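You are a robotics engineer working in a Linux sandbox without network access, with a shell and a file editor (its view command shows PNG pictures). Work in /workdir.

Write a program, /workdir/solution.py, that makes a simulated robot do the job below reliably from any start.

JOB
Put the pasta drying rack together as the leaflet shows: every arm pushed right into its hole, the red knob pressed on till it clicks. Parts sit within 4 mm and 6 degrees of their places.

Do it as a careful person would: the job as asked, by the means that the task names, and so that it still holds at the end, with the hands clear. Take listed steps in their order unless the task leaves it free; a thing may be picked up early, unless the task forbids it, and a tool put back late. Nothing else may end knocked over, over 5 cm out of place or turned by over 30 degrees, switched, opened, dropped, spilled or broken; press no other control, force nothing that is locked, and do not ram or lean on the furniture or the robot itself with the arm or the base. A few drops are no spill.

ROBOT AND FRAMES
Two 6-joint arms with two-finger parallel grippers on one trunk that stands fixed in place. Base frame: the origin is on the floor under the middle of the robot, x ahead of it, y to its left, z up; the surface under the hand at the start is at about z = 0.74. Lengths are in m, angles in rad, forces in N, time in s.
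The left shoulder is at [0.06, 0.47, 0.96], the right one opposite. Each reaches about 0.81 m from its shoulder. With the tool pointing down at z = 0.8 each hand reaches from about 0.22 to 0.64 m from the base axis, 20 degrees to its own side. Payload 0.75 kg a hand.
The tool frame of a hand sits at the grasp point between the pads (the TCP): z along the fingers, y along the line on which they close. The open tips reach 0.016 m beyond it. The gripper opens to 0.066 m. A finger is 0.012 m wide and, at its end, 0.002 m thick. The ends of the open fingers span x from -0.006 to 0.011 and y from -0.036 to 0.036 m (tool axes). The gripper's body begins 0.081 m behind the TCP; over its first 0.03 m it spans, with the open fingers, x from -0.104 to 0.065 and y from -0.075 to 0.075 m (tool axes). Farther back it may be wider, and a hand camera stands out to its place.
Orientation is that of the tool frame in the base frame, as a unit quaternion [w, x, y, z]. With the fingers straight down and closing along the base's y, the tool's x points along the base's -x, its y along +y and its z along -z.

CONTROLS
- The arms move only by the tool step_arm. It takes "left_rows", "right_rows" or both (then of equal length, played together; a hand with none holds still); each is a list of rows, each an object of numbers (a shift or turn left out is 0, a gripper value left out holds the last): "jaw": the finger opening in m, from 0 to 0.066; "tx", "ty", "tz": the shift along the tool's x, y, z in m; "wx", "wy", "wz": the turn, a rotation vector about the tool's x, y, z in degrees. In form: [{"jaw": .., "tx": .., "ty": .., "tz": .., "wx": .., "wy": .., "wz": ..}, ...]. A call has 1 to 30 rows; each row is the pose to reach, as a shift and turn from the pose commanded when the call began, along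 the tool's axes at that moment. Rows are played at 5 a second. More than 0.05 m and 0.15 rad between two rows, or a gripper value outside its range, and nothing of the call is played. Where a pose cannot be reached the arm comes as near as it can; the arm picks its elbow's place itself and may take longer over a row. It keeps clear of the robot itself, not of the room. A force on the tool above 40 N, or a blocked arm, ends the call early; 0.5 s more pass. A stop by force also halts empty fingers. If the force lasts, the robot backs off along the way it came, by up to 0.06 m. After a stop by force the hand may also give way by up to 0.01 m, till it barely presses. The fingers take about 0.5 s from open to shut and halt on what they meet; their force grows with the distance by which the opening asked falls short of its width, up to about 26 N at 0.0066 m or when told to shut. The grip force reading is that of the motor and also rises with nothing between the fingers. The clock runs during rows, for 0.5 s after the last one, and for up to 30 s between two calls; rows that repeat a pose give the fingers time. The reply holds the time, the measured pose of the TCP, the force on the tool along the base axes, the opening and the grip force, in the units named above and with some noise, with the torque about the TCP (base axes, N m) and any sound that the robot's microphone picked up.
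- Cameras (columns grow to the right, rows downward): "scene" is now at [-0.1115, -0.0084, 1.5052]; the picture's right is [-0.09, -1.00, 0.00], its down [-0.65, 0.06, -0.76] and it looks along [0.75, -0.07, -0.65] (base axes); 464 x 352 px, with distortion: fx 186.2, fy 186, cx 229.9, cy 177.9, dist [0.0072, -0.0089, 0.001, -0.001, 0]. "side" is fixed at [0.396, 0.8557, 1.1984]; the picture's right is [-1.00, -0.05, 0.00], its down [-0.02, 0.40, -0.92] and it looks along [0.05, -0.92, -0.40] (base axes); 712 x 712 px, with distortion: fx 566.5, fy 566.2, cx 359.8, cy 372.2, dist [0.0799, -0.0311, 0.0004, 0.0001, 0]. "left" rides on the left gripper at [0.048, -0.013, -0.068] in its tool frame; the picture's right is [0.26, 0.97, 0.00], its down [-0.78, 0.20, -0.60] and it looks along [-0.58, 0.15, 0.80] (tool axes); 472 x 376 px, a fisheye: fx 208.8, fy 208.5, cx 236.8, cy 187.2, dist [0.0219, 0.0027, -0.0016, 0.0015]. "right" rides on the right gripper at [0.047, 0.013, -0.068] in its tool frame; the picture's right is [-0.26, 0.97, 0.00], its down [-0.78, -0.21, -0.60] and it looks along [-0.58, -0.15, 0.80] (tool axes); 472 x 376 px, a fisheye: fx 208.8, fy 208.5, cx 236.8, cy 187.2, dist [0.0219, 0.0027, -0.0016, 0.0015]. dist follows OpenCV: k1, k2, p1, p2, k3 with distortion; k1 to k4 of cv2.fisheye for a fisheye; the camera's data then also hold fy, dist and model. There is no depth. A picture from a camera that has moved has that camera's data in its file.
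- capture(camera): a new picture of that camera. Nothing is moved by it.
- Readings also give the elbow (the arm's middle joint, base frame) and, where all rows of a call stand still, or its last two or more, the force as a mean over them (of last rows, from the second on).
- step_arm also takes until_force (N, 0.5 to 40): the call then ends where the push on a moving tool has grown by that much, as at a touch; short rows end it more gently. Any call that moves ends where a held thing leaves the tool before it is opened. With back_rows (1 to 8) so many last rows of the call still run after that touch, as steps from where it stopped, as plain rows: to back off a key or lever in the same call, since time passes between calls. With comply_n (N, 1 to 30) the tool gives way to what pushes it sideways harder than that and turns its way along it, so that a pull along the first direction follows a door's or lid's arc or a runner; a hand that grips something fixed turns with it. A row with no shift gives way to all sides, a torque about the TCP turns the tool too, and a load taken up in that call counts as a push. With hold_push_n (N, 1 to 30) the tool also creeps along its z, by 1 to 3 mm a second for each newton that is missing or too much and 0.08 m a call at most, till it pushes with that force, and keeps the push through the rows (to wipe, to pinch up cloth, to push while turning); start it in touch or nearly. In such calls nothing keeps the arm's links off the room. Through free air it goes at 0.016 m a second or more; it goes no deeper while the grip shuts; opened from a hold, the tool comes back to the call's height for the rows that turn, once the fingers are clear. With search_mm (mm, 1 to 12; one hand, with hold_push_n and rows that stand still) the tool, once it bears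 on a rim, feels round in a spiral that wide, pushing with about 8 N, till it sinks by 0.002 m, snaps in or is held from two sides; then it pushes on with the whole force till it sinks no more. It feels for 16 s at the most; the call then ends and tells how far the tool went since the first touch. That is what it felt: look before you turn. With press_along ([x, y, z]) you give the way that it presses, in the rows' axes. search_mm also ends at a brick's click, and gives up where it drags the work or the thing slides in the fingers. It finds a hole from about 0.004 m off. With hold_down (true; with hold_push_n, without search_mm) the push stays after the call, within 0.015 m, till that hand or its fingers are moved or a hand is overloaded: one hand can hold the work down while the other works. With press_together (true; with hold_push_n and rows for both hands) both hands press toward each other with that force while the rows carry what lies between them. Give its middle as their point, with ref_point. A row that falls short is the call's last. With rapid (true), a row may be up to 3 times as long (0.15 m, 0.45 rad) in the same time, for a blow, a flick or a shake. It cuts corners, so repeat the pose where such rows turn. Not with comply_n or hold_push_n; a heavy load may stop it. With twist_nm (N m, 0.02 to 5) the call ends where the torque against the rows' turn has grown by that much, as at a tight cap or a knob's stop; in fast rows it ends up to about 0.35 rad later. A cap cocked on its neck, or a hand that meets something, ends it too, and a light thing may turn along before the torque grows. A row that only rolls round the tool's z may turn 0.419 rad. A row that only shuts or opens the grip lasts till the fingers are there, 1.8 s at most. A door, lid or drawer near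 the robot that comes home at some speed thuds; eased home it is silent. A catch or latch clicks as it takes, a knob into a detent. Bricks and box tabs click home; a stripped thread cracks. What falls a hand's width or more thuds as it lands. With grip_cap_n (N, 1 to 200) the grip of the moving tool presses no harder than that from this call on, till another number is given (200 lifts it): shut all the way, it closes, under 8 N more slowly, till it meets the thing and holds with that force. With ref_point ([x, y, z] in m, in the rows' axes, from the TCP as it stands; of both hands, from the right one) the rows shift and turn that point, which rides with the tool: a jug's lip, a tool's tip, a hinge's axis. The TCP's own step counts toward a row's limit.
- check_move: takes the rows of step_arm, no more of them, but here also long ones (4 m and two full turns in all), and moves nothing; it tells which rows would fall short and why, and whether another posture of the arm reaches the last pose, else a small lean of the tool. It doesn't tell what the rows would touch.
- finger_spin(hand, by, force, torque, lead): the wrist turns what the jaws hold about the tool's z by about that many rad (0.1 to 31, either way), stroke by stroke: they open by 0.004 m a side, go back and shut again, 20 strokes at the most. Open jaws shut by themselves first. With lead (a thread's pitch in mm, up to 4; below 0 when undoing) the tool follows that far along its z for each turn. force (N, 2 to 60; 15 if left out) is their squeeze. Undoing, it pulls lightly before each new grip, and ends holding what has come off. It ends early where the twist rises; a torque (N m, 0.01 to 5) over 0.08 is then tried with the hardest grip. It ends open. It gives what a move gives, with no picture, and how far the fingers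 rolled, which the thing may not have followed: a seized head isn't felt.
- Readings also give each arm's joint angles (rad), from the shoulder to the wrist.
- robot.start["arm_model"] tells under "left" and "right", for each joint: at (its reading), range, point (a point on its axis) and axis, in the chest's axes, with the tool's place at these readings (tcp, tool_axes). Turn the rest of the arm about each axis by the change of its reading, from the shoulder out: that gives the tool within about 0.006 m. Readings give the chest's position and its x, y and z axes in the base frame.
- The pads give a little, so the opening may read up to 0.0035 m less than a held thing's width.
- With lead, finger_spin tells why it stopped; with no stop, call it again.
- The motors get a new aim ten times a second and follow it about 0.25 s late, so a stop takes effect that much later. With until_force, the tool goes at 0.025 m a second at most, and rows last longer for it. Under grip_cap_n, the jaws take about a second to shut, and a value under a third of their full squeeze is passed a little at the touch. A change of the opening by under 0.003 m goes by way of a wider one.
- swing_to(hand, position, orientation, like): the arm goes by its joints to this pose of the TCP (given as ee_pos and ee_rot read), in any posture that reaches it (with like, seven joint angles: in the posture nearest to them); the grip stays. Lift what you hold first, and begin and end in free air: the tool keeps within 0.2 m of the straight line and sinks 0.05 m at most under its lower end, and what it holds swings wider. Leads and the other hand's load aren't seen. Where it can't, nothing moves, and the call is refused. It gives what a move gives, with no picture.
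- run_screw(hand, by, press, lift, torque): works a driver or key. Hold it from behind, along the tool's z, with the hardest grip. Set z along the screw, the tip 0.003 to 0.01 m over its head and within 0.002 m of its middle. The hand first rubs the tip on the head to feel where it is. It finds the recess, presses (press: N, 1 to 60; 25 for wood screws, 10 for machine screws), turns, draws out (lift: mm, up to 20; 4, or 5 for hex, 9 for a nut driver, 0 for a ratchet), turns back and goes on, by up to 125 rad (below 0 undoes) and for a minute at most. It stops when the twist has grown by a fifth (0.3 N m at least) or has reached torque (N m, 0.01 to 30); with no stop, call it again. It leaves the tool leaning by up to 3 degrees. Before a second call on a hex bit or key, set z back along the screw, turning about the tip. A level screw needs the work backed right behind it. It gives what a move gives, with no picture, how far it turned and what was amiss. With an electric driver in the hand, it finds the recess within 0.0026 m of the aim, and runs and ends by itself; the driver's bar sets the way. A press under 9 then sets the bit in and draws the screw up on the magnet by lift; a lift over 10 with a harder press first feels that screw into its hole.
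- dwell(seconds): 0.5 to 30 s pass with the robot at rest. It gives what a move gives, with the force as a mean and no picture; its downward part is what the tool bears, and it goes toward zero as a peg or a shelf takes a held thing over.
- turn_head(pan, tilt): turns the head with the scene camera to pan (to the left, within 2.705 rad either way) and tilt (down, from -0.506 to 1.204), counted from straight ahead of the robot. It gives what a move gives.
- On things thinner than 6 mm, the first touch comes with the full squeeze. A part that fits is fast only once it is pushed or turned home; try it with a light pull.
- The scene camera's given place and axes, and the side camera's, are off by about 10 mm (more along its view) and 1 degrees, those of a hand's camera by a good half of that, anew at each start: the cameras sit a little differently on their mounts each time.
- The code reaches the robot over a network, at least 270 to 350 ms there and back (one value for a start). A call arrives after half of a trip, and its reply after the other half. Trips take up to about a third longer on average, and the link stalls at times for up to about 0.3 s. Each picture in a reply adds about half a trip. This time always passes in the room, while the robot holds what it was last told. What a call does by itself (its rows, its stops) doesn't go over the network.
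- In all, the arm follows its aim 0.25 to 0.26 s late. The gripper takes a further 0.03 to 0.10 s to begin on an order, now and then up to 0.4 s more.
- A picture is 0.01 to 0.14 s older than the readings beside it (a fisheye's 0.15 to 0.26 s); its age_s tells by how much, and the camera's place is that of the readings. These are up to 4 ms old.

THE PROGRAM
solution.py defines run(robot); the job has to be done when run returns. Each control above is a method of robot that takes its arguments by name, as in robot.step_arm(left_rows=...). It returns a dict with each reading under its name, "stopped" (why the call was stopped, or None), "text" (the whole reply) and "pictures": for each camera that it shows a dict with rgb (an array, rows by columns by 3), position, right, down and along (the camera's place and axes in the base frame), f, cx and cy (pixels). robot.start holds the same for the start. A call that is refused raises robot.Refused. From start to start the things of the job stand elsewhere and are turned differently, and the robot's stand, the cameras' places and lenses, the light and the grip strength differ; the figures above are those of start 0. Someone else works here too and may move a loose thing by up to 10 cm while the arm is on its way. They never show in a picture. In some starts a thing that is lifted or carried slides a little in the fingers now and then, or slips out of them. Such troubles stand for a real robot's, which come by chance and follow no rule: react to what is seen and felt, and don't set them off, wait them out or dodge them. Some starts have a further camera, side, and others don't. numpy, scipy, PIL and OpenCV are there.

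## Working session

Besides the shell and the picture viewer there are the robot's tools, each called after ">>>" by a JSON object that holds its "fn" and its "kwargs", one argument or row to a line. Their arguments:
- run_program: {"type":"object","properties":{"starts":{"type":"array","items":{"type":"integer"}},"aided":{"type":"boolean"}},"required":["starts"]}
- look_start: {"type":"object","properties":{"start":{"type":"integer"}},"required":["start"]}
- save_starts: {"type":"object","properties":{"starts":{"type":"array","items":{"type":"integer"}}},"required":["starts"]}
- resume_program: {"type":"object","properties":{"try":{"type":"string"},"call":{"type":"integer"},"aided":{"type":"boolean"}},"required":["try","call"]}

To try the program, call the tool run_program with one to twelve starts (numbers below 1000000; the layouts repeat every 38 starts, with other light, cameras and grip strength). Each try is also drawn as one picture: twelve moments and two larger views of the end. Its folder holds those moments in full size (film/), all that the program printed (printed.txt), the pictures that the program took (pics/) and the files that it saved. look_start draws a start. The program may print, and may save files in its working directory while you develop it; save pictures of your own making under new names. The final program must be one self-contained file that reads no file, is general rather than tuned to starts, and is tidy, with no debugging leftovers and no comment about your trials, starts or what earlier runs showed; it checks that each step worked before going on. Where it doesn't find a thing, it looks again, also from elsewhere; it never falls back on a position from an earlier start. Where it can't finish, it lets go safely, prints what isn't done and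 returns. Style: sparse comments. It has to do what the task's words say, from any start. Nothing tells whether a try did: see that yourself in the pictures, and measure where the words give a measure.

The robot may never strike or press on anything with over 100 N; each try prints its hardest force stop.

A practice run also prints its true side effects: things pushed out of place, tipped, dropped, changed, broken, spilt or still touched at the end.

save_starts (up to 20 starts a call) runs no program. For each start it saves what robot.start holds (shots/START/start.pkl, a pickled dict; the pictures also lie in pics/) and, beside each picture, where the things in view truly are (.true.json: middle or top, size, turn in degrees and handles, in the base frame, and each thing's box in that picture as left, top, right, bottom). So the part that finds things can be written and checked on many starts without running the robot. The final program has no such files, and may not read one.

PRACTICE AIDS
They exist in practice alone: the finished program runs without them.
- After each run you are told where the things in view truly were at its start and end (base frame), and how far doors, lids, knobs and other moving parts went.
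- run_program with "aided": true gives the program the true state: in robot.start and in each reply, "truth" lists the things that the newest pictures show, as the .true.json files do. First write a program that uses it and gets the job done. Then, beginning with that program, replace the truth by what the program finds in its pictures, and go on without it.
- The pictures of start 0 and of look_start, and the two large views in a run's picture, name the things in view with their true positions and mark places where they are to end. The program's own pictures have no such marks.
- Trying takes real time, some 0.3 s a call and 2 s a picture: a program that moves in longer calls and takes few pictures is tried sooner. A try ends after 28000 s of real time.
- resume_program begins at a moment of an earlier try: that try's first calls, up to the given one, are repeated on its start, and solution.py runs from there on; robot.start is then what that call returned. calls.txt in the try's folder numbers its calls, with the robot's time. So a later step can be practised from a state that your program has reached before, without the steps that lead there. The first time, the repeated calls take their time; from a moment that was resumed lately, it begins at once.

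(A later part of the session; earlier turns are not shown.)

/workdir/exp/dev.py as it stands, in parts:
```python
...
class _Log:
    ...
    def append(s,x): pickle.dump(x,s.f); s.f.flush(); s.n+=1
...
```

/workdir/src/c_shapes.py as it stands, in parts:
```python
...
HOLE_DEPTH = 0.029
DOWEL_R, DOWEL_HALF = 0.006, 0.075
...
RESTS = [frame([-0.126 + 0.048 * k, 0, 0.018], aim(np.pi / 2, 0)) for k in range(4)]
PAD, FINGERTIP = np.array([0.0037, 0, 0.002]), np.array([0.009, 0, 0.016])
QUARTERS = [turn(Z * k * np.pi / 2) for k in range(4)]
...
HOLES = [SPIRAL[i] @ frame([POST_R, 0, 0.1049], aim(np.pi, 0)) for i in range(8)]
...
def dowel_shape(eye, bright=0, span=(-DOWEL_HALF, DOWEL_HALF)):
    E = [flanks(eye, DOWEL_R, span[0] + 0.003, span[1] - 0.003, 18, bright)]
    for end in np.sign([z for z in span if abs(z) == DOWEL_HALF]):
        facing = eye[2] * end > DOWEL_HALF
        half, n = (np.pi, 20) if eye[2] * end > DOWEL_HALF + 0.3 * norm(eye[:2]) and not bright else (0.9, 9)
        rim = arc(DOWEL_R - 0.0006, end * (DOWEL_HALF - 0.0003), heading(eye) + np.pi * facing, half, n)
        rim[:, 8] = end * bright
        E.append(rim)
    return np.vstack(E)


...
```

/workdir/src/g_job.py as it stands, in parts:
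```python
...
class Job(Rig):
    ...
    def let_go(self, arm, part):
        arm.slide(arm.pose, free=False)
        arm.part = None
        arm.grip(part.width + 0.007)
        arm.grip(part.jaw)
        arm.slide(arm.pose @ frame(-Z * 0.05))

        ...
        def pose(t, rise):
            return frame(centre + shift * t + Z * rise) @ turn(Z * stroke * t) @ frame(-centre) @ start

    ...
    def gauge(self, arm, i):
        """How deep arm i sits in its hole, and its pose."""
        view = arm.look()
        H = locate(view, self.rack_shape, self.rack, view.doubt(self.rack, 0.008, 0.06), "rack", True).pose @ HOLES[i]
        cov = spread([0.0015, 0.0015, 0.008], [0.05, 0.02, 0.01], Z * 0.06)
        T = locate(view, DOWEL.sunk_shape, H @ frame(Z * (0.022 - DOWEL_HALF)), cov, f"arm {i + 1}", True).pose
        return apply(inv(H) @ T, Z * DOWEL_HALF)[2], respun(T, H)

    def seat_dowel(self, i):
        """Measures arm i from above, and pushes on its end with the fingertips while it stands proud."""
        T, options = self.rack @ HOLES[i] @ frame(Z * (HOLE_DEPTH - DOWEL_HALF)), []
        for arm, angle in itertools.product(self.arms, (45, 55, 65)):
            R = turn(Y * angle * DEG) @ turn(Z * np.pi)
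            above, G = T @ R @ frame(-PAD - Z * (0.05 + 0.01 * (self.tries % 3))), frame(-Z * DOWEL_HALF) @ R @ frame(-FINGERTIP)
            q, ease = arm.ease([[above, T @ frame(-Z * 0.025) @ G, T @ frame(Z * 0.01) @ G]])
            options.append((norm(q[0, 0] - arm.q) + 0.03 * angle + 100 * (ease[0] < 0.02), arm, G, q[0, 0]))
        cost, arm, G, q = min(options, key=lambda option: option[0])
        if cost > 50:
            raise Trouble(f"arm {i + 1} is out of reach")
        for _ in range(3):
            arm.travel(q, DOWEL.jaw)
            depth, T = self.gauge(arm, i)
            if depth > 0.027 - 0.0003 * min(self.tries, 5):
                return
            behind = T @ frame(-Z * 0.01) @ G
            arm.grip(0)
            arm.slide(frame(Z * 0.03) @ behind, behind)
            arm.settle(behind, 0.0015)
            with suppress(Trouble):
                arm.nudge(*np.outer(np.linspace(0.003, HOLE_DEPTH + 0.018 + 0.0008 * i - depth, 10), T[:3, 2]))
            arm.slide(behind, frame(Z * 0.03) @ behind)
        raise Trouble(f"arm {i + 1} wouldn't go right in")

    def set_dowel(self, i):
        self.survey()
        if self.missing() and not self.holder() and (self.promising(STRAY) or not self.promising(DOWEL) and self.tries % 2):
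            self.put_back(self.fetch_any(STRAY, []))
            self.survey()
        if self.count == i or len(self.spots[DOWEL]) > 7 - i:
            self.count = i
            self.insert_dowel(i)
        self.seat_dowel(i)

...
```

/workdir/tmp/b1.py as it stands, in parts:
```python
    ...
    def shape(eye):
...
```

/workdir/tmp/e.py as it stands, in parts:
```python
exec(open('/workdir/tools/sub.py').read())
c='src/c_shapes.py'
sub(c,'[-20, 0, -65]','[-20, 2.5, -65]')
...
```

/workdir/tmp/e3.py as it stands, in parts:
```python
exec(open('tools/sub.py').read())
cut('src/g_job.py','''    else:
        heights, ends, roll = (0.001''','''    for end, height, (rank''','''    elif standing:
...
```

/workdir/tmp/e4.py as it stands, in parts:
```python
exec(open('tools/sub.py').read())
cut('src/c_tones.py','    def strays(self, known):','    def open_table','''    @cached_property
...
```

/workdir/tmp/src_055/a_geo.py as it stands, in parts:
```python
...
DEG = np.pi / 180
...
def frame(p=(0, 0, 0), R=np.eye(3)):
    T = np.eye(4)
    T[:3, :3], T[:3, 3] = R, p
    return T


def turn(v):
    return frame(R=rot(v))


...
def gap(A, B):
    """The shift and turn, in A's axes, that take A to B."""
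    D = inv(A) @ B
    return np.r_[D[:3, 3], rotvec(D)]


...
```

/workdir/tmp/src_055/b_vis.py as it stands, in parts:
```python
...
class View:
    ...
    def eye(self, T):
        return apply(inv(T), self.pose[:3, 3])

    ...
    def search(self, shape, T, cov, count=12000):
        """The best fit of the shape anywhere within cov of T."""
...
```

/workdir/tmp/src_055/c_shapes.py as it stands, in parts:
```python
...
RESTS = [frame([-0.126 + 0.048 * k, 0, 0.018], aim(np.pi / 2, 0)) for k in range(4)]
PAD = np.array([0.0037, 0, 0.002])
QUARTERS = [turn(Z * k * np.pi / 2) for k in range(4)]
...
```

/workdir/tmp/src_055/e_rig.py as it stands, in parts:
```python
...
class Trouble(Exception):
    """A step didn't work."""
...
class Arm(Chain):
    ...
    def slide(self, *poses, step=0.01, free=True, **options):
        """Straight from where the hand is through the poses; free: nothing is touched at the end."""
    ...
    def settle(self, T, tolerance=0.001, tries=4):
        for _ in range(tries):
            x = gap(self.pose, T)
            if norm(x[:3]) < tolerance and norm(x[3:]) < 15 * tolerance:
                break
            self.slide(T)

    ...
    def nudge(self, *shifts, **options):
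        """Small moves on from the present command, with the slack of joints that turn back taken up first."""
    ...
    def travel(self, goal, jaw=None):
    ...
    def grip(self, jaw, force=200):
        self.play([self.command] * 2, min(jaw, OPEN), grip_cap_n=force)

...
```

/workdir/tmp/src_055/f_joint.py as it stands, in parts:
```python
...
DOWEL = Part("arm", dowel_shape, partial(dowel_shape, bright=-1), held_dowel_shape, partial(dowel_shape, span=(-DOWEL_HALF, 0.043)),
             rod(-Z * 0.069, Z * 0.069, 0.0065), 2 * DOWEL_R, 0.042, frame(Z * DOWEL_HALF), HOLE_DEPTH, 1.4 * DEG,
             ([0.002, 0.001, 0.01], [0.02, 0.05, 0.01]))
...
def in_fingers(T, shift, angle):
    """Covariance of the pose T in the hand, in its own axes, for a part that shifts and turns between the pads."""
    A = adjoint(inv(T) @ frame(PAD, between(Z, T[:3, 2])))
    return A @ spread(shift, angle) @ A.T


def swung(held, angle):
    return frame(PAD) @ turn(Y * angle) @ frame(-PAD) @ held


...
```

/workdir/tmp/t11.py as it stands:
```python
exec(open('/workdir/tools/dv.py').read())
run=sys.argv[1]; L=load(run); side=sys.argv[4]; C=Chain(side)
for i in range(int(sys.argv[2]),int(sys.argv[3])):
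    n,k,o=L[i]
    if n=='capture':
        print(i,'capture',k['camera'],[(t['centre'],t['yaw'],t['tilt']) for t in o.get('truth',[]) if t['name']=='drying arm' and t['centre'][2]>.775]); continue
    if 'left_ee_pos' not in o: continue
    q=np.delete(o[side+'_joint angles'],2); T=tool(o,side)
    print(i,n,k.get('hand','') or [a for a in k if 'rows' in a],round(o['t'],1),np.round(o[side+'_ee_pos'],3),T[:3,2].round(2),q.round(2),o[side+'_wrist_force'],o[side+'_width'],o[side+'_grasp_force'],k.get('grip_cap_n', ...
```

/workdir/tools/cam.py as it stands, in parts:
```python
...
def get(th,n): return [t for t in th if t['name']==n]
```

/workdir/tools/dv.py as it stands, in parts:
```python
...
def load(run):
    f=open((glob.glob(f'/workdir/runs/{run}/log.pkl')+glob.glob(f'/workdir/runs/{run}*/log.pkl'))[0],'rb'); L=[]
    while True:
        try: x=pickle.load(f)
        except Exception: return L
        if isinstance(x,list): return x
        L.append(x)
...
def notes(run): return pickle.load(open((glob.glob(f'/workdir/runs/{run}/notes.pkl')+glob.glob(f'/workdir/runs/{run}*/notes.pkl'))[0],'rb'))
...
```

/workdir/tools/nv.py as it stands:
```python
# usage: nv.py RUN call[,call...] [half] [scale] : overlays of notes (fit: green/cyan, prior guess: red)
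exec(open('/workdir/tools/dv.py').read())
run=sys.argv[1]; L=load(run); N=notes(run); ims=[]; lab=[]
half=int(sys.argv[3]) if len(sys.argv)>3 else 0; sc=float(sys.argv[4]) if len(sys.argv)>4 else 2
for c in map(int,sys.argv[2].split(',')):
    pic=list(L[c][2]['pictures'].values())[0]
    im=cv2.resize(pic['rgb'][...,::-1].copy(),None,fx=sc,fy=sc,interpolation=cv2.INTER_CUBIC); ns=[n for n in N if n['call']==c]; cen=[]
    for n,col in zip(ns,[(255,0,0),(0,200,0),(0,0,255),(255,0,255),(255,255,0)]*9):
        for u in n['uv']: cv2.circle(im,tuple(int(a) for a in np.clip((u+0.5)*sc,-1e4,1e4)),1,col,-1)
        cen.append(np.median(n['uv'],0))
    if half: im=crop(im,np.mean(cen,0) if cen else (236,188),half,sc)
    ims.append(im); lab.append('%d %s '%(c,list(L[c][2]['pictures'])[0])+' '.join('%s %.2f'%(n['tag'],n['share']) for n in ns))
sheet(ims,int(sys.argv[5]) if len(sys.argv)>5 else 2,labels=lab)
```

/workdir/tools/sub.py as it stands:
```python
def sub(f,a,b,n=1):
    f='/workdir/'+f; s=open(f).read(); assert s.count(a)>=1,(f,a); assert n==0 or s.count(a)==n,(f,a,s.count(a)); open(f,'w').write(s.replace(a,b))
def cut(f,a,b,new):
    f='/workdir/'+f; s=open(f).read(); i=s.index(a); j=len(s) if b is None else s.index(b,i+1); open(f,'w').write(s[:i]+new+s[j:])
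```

```bash
cd /workdir && python - <<'E'
exec(open('tools/sub.py').read())
cut('src/g_job.py','    def seat_dowel(self, i):','    def set_dowel(self, i):','''    def seat_dowel(self, i):
        """Measures arm i from where it can be gripped, and strokes it on while it stands proud."""
        T, options = self.rack @ HOLES[i] @ frame(Z * (HOLE_DEPTH - DOWEL_HALF)), []
        for arm, angle in itertools.product(self.arms, (45, 55, 65)):
            G = turn(Y * angle * DEG) @ turn(Z * np.pi) @ frame(-PAD)
            q, ease = arm.ease([[T @ G @ frame(-Z * (0.05 + 0.01 * (self.tries % 3))), T @ G, T @ frame(Z * 0.015) @ G]])
            options.append((norm(q[0, 0] - arm.q) + 0.05 * angle + 100 * (ease[0] < 0.02), arm, G, q[0, 0]))
        cost, arm, G, q = min(options, key=lambda option: option[0])
        if cost > 50:
            raise Trouble(f"arm {i + 1} is out of reach")
        arm.travel(q, DOWEL.jaw)
        for aside in (0, 0.001, -0.001):
            depth, T = self.gauge(arm, i)
            if depth > 0.0271 - 0.0003 * min(self.tries, 5):
                return
            T = T @ frame(Y * aside)
            arm.slide(T @ G @ frame(-Z * 0.015))
            arm.settle(T @ G)
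            arm.grip(DOWEL.width + 0.007)
            arm.grip(0, 1)
            with suppress(Trouble):
                arm.nudge(*np.outer(np.linspace(0.002, HOLE_DEPTH + 0.014 - depth, 9), T[:3, 2]))
            self.let_go(arm, DOWEL)
        raise Trouble(f"arm {i + 1} wouldn't go right in")

''')
sub('src/c_shapes.py','PAD, FINGERTIP = np.array([0.0037, 0, 0.002]), np.array([0.009, 0, 0.016])','PAD = np.array([0.0037, 0, 0.002])')
E
sed -n '/^  5[0-9] /,/^ 16[2-9] /p' runs/056_start228/dev.txt | grep -v "creep\|cmp" | cut -c1-220; python tmp/t11.py 056_start228 120 134 left | cut -c1-150; sed -n 1,3p /dev/null; python - <<'E'
exec(open('/workdir/tools/dv.py').read())
L=load('056_start228'); print(L[126][2]['text'][-700:])
E
```

```text
  51   gripped left post 0.0392 [0.5 0.  0.6 0.1 0.1 0. ]
  53    see held post 0.80 0 [ 2.  -2.1 -0.8 -0.3 -0.8 -0.4]
  56    see foot 0.80 0 [-0.8 -0.3  0.4  0.8  0.4  1.6]
  56     foot [ 0.4209 -0.002 ] 20 [([0.412, 0.001, 0.753], 110.0, 0)]
  58 NOTE step_arm ['heard: thud', 'stopped in row 11 (left hand): the held thing left the tool; the commanded pose is now the measured one']
  59 TROUBLE Trouble('the left arm was stopped: stopped in row 11 (left hand): the held thing left the tool; the commanded pose is now the measured one') [('set_post', 1711), ('bring', 1645), ('travel', 941), ('sweep', 9
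  66 MOVED rack post [0.695 0.235 0.91 ] [0.463 0.065 0.786] 89
  66 SURVEY t=97 real=147 foot [ 0.42  -0.008] [([0.411, 0.001, 0.753], 110.0, 0)] {'post': 3, 'arm': 8, 'knob': 2, 'stray arm': 0} {}
  66   STRAYS [] [('post', [0.463, 0.065, 0.786], -71.0)]
  70    see post 0.52 3 [  2.4 -12.3   9.3  -2.6  -4.    0.4]
  70    see post 0.50 1 [-3.7  2.8 -0.2  0.8  1.   0.4]
  74    see post 0.39 5 [ -6.   14.8 -21.5  -2.4   0.7   0.3]
  74 TROUBLE Unseen("the post wasn't seen where it should be") [('set_post', 1710), ('fetch_any', 1577), ('fetch', 1551), ('g', 1987), ('recognise', 1470), ('locate', 2006), ('locate', 1053)]
  80 SURVEY t=119 real=175 foot [ 0.42  -0.008] [([0.411, 0.001, 0.753], 110.0, 0)] {'post': 3, 'arm': 8, 'knob': 2, 'stray arm': 0} {}
  80   STRAYS [] [('post', [0.463, 0.065, 0.786], -71.0)]
  83    see post 0.70 2 [ -7.8  20.1 -12.4   3.3  -1.1   0.8]
  86    see post 0.83 0 [-0.9 -1.4 -6.6 -0.1  0.5  0. ]
  89    see post 0.86 0 [ 1.1  1.1 -0.4  0.4 -0.3  0. ]
  90    see post 0.87 0 [ 1.3  1.5  1.3  0.7 -0.4 -0.4]
  96   gripped left post 0.0389 [ 1.  -0.  -0.1 -0.1  0.1  0.2]
  98 MOVED rack post [0.463 0.065 0.786] [0.462 0.065 0.834] 89
  98    see held post 0.89 0 [ 2.2  1.4  0.7 -0.1 -0.2  0.5]
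 101    see foot 0.84 0 [ 1.9  7.1  0.7  0.7  0.5 -1.1]
 101     foot [ 0.4209 -0.0019] 20 [([0.411, 0.001, 0.753], 110.0, 0)]
 108    see held post 0.84 0 [ 0.1 -0.1  0.2 -0.  -0.1 -0.3]
 109    see post 0.79 1 [-10.4   1.6  -0.6  -0.4   0.2   0.1]
 118    progress [5.9 1.4] [-0.9 -0.2] 21N [([0.411, 0.004, 0.88], 109.0, 2)] [2]
 120    progress [12.1  1.6] [-1.  -0.1] 21N [([0.411, 0.004, 0.874], 109.0, 1)] [1]
 122    progress [18.1  1.6] [-0.5  0. ] 21N [([0.411, 0.004, 0.868], 110.0, 1)] [1]
 126 NOTE step_arm ["left hand out of reach, approached as far as the arm can: row 5 (row 5: the arm would meet the robot's body; short by 0.008 m and 0.0 rad)", 'the left forearm leant on something, up to 4 N']
 127    see post 0.79 0 [-0.6 -0.1  1.2  0.1 -0.   0.5]
 127 STEP set_dowel (0,)
 127 TROUBLE Trouble('no clear way for the left arm') [('set_dowel', 1845), ('g', 1987), ('g', 1987), ('survey', 1397), ('park', 1325), ('travel', 938)]
 130 TROUBLE Trouble('no clear way for the left arm') [('set_dowel', 1845), ('g', 1987), ('g', 1987), ('survey', 1397), ('park', 1325), ('travel', 938)]
 140 SURVEY t=214 real=334 foot [ 0.42  -0.004] [([0.411, 0.001, 0.753], 110.0, 0)] {'post': 0, 'arm': 8, 'knob': 1, 'stray arm': 0} {}
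 140   place [0.46 0.  ] [ 0.42  -0.004]
 144    see arm 0.92 0 [-0.3  7.9  4.7 -0.5 -0.4  0.6]
 146    see arm 0.84 0 [ 0.1 -1.6 -0.5  0.2  0.6 -0.3]
 152   gripped left arm 0.0106 [ 0.2  0.   0.1  0.4  0.1 -0.1]
 154    see held arm 0.89 1 [-2.2 -0.2  0.6 -0.1 -0.  -0. ]
 161 REFUSED swing_to it found no way there; nothing moved
 163    see held arm 0.92 1 [ 1.7 -0.2  1.2 -0.4 -2.8  0. ]
120 capture right []
121 step_arm ['left_rows'] 187.1 [0.41  0.008 0.897] [ 0.93 -0.24  0.26] [ 1.19  0.93  1.62 -2.24  1.47  2.67] [-3.1, 8.5, 8.4] 0.0389 20.8  
122 capture right []
123 step_arm ['left_rows'] 188.8 [0.41  0.008 0.897] [ 0.93 -0.24  0.27] [ 1.19  0.93  1.61 -2.24  1.47  2.67] [2.9, -6.7, -6.6] 0.0389 21.5  
124 step_arm ['left_rows'] 190.9 [0.41  0.009 0.897] [ 0.93 -0.24  0.26] [ 1.19  0.93  1.62 -2.24  1.47  2.67] [1.5, -0.9, -2.2] 0.047 0.1 200 
125 step_arm ['left_rows'] 192.3 [0.41  0.009 0.897] [ 0.93 -0.24  0.26] [ 1.19  0.93  1.62 -2.24  1.47  2.67] [1.3, -1.2, -1.1] 0.0661 0.1 200 
126 step_arm ['left_rows'] 194.2 [0.384 0.019 0.894] [ 0.93 -0.23  0.28] [ 1.24  0.92  1.69 -2.2   1.54  2.71] [5.1, -11.2, -9.9] 0.0661 0.1  
127 capture right []
128 step_arm ['left_rows'] 196.4 [0.384 0.019 0.894] [ 0.93 -0.23  0.28] [ 1.24  0.91  1.69 -2.2   1.54  2.71] [5.3, -9.7, -8.4] 0.0661 0.1 200 
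129 step_arm ['left_rows'] 198.2 [0.391 0.016 0.942] [ 0.93 -0.22  0.29] [ 1.23  0.8   1.71 -2.2   1.49  2.65] [3.2, -10.4, -10.5] 0.0661 0.0  
130 step_arm ['right_rows'] 199.4 [0.391 0.016 0.942] [ 0.93 -0.22  0.29] [ 1.23  0.8   1.71 -2.2   1.49  2.65] [3.3, -9.3, -9.6] 0.0661 0.1 200 
131 step_arm ['left_rows'] 200.7 [0.391 0.016 0.942] [ 0.93 -0.22  0.29] [ 1.23  0.8   1.71 -2.2   1.49  2.65] [3.2, -8.8, -9.8] 0.0661 0.1 200 
132 step_arm ['left_rows'] 202.4 [0.395 0.013 0.985] [ 0.93 -0.22  0.29] [ 1.22  0.7   1.71 -2.2   1.44  2.59] [3.6, -10.5, -9.1] 0.0661 0.1  
133 step_arm ['right_rows'] 203.7 [0.394 0.014 0.985] [ 0.93 -0.22  0.29] [ 1.22  0.7   1.72 -2.2   1.44  2.59] [3.7, -10.6, -8.6] 0.0661 0.1 200 
1, 1.096]
left hand out of reach, approached as far as the arm can: row 5 (row 5: the arm would meet the robot's body; short by 0.008 m and 0.0 rad)
right_ee_pos: [0.4176, -0.1002, 0.8651]
right_ee_rot: [0.234, -0.633, 0.7, 0.232]
right_wrist_force: [-1.1, -0.7, 1.4]
right_moment: [-0.04, 0.04, -0.01]
right_width: 0.0661
right_grasp_force: 0.0
right_joint angles: [0.611, 0.468, 0.0, 1.745, 0.885, 0.681, -1.499]
right_elbow: [0.2138, -0.3621, 1.2011]
left joints allow a turn about the tool's z of: [5.76, -0.349]
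the left forearm leant on something, up to 4 N
chest position: [-0.0001, -0.0001, 0.96]
chest axes: [[1.0, 0.0, 0.0], [0.0, 1.0, 0.0], [0.0, 0.0, 1.0]]
head pan, tilt: [-0.002, 0.852]
```

```bash
cd /workdir && sed -n '/^ 8[7-9][0-9] /p;/^ 9[0-9][0-9] /p' runs/055_start262/dev.txt | grep "see\|pressed" | cut -c1-150; grep -h "see knob on the post" runs/04[679]*/dev.txt runs/055*/dev.txt | awk '{print $7, $0}' | sed 's/\[ */[/' | awk '{print $8,$12}' | tr '\n' ';'; python tools/nv.py 055_start262 882,892,900,907 130 1.6 4 2>&1 | tail -1; cp tmp/a.png tmp/b.png; python tools/nv.py 055_start255 538,404 0 1.1 2; python - <<'E'
import cv2,numpy as np
a,b=cv2.imread('/workdir/tmp/a.png'),cv2.imread('/workdir/tmp/b.png'); w=max(a.shape[1],b.shape[1])
cv2.imwrite('/workdir/tmp/a.png',np.vstack([np.pad(x,((0,0),(0,w-x.shape[1]),(0,0))) for x in (b,a)]))
E
```

```text
 875    see hole 0.59 0 [0.2 0.2 0.3 0.4 0.1 0.3]
 877   pressed True [([0.464, -0.003, 1.002], -87.0, 1)]
 882    see rack 0.48 1 [ 7.4  2.8 -7.5  0.9 -2.4  4.7]
 882    see knob on the post 0.88 3 [ 1.2  0.4  9.  -0.5  0.7  0. ]
 892    see rack 0.54 2 [ -4.1   7.5 -11.8   0.7  -0.3  -1.9]
 892    see knob on the post 0.83 6 [ 0.8 -0.8 13.2 -0.9 -0.2 -0. ]
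 900    see rack 0.65 6 [ -3.7  -1.2 -15.5  -0.4   1.   -0.8]
 900    see knob on the post 0.82 13 [-1.7 -1.  18.4 -0.   0.1 -0. ]
 908    see rack 0.51 1 [-0.3  0.4 -1.8 -1.1 -1.   1.8]
 908    see knob on the post 0.82 3 [ 1.  -2.   2.9 -0.3 -0.3 -0. ]
0.66 0.4;0.89 2.7;0.85 1.;0.84 0.7;0.90 1.6;0.85 0.6;0.90 1.1;0.88 3.1;0.86 1.1;0.87 1.5;0.78 1.8;0.82 1.2;0.86 2.4;0.83 1.;0.89 1.;0.90 2.2;0.88 2.3;0.88 1.8;0.88 1.4;0.88 9.;0.83 13.2;0.82 18.4;0.82 2.9;0.87 1.;0.83 1.7;0.73 0.5;IndexError: list index out of range
```

View /workdir/tmp/a.png

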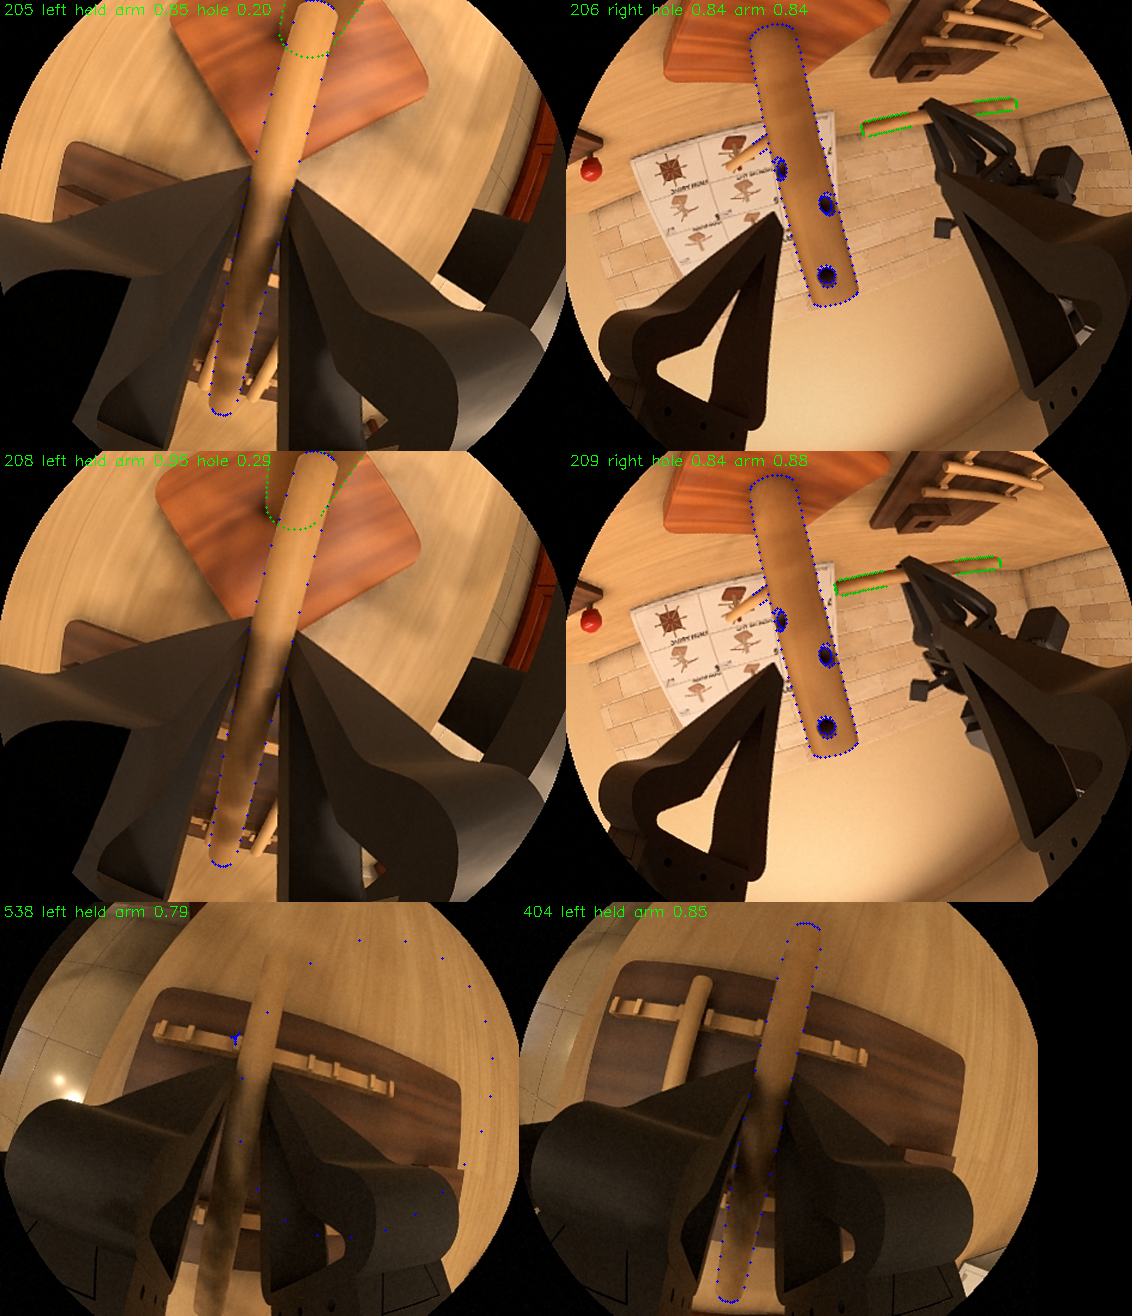

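```bash
cd /workdir && python - <<'E'
exec(open('tools/sub.py').read())
sub('src/c_shapes.py','span[1] - 0.003, 18, bright)]','span[1] - 0.003, min(int(norm(eye[:2]) / 0.002) + 1, 18), bright)]')
sub('tools/nv.py',"    pic=list(L[c][2]['pictures'].values())[0]","    while not L[c][2]['pictures']: c+=1\n    pic=list(L[c][2]['pictures'].values())[0]")
E
cat > tmp/t33.py <<'E'
# collects held-dowel pictures with a weak or replaced fit
exec(open('/workdir/tools/dv.py').read())
import re
out=[]
for run in sorted(sum([glob.glob(f'runs/{p}*') for p in ('050','051','054','055','056')],[])):
    name=run.split('/')[1]; txt=open(run+'/dev.txt').read()
    wid={int(m[1]):m[2] for m in re.finditer(r'(\d+) +wider held arm (.*)',txt)}
    try: N=[n for n in notes(name) if n['tag']=='held arm' and (n['share']<.72 or n['call'] in wid)]
    except Exception as e: continue
    if not N: continue
    L=load(name); st=pickle.loads(list(pickle.load(open(run+'/states.pkl','rb')).values())[-1])[2]
    for n in N:
        c,pic=list(L[n['call']][2]['pictures'].items())[0]
        out.append((name,n,pic,st['arms'][c=='right']['mount'],wid.get(n['call'])))
pickle.dump(out,open('tmp/held.pkl','wb')); print(len(out))
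E
python tmp/t33.py; cat > tmp/t34.py <<'E'
exec(open('/workdir/tools/dv.py').read())
for name,n,pic,mount,wid in pickle.load(open('tmp/held.pkl','rb')):
    v=View(pic,n['cam']); v.free=np.unpackbits(n['free'])[:v.free.size].reshape(v.free.shape).astype(np.float32); tl=v.pose@inv(mount); held=inv(tl)@n['prior']
    f=v.search(dowel_shape,n['prior'],in_fingers(held,*DOWEL.slip)); R=[]
    if f.share<.72:
        for a in (0,.5,-.4,1,1.5,2):
            T=swung(held,a); R.append(v.search(dowel_shape,tl@T,in_fingers(T,*DOWEL.slip)+in_fingers(T,[.006,0,.006],Y*.25)))
    b=max(R,key=lambda o:o.score,default=None); sw=lambda T:gap(n['prior'],T)[4]/DEG
    if wid or b and b.score>f.score and abs(sw(b.pose))>10: print(name,n['call'],'was %.0f'%sw(n['T']),'| nominal %.2f %.1f'%(f.share,f.score),b and '| best %.2f %.1f swing %.0f'%(b.share,b.score,sw(b.pose)))
E
python tmp/t34.py
```

```text
49
050_start145 150 was -8 | nominal 0.62 5.7 | best 0.70 10.2 swing -21
051_start146 177 was -54 | nominal 0.53 3.1 | best 0.96 16.6 swing -55
051_start146 315 was -44 | nominal 0.49 3.5 | best 0.92 13.4 swing -46
051_start147 313 was -61 | nominal 0.52 2.3 | best 0.96 16.8 swing -62
051_start148 271 was -37 | nominal 0.56 2.4 | best 0.93 18.4 swing -37
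051_start149 247 was -58 | nominal 0.46 4.7 | best 0.88 15.0 swing -63
051_start150 265 was 61 | nominal 0.62 3.8 | best 0.94 3.7 swing -78
051_start150 512 was -8 | nominal 0.56 4.6 | best 0.88 15.8 swing -8
054_start184 265 was -32 | nominal 0.65 5.4 | best 0.98 17.9 swing -33
054_start186 247 was -40 | nominal 0.63 7.1 | best 0.91 17.9 swing -40
054_start187 253 was -40 | nominal 0.57 4.5 | best 0.82 16.5 swing -42
054_start187 278 was -16 | nominal 0.59 5.0 | best 0.86 22.1 swing -16
054_start188 225 was -54 | nominal 0.39 -1.0 | best 0.92 9.8 swing -55
054_start188 251 was -24 | nominal 0.47 2.9 | best 0.84 14.4 swing -27
054_start188 290 was 10 | nominal 0.86 12.6 None
054_start188 293 was 4 | nominal 0.89 13.4 None
054_start188 404 was -26 | nominal 0.50 1.8 | best 0.86 13.6 swing -27
054_start192 272 was -48 | nominal 0.52 5.3 | best 0.94 10.4 swing -49
054_start192 434 was -118 | nominal 0.59 9.2 | best 0.63 9.1 swing 6
054_start227 373 was -60 | nominal 0.53 4.6 | best 0.89 15.1 swing -61
055_start255 404 was -3 | nominal 0.67 11.1 | best 0.85 18.1 swing -3
055_start255 538 was 65 | nominal 0.61 11.0 | best 0.64 11.5 swing -10
055_start256 207 was -21 | nominal 0.63 5.2 | best 0.87 18.3 swing -21
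055_start259 612 was -28 | nominal 0.58 6.4 | best 0.94 21.5 swing -28
055_start261 780 was -4 | nominal 0.91 23.5 None
055_start265 149 was -3 | nominal 0.66 8.9 | best 0.85 16.7 swing -3
```

```bash
cd /workdir && python tools/nv.py 055_start262 882,892,900,908 170 1.2 4
```

```text
(no output)
```

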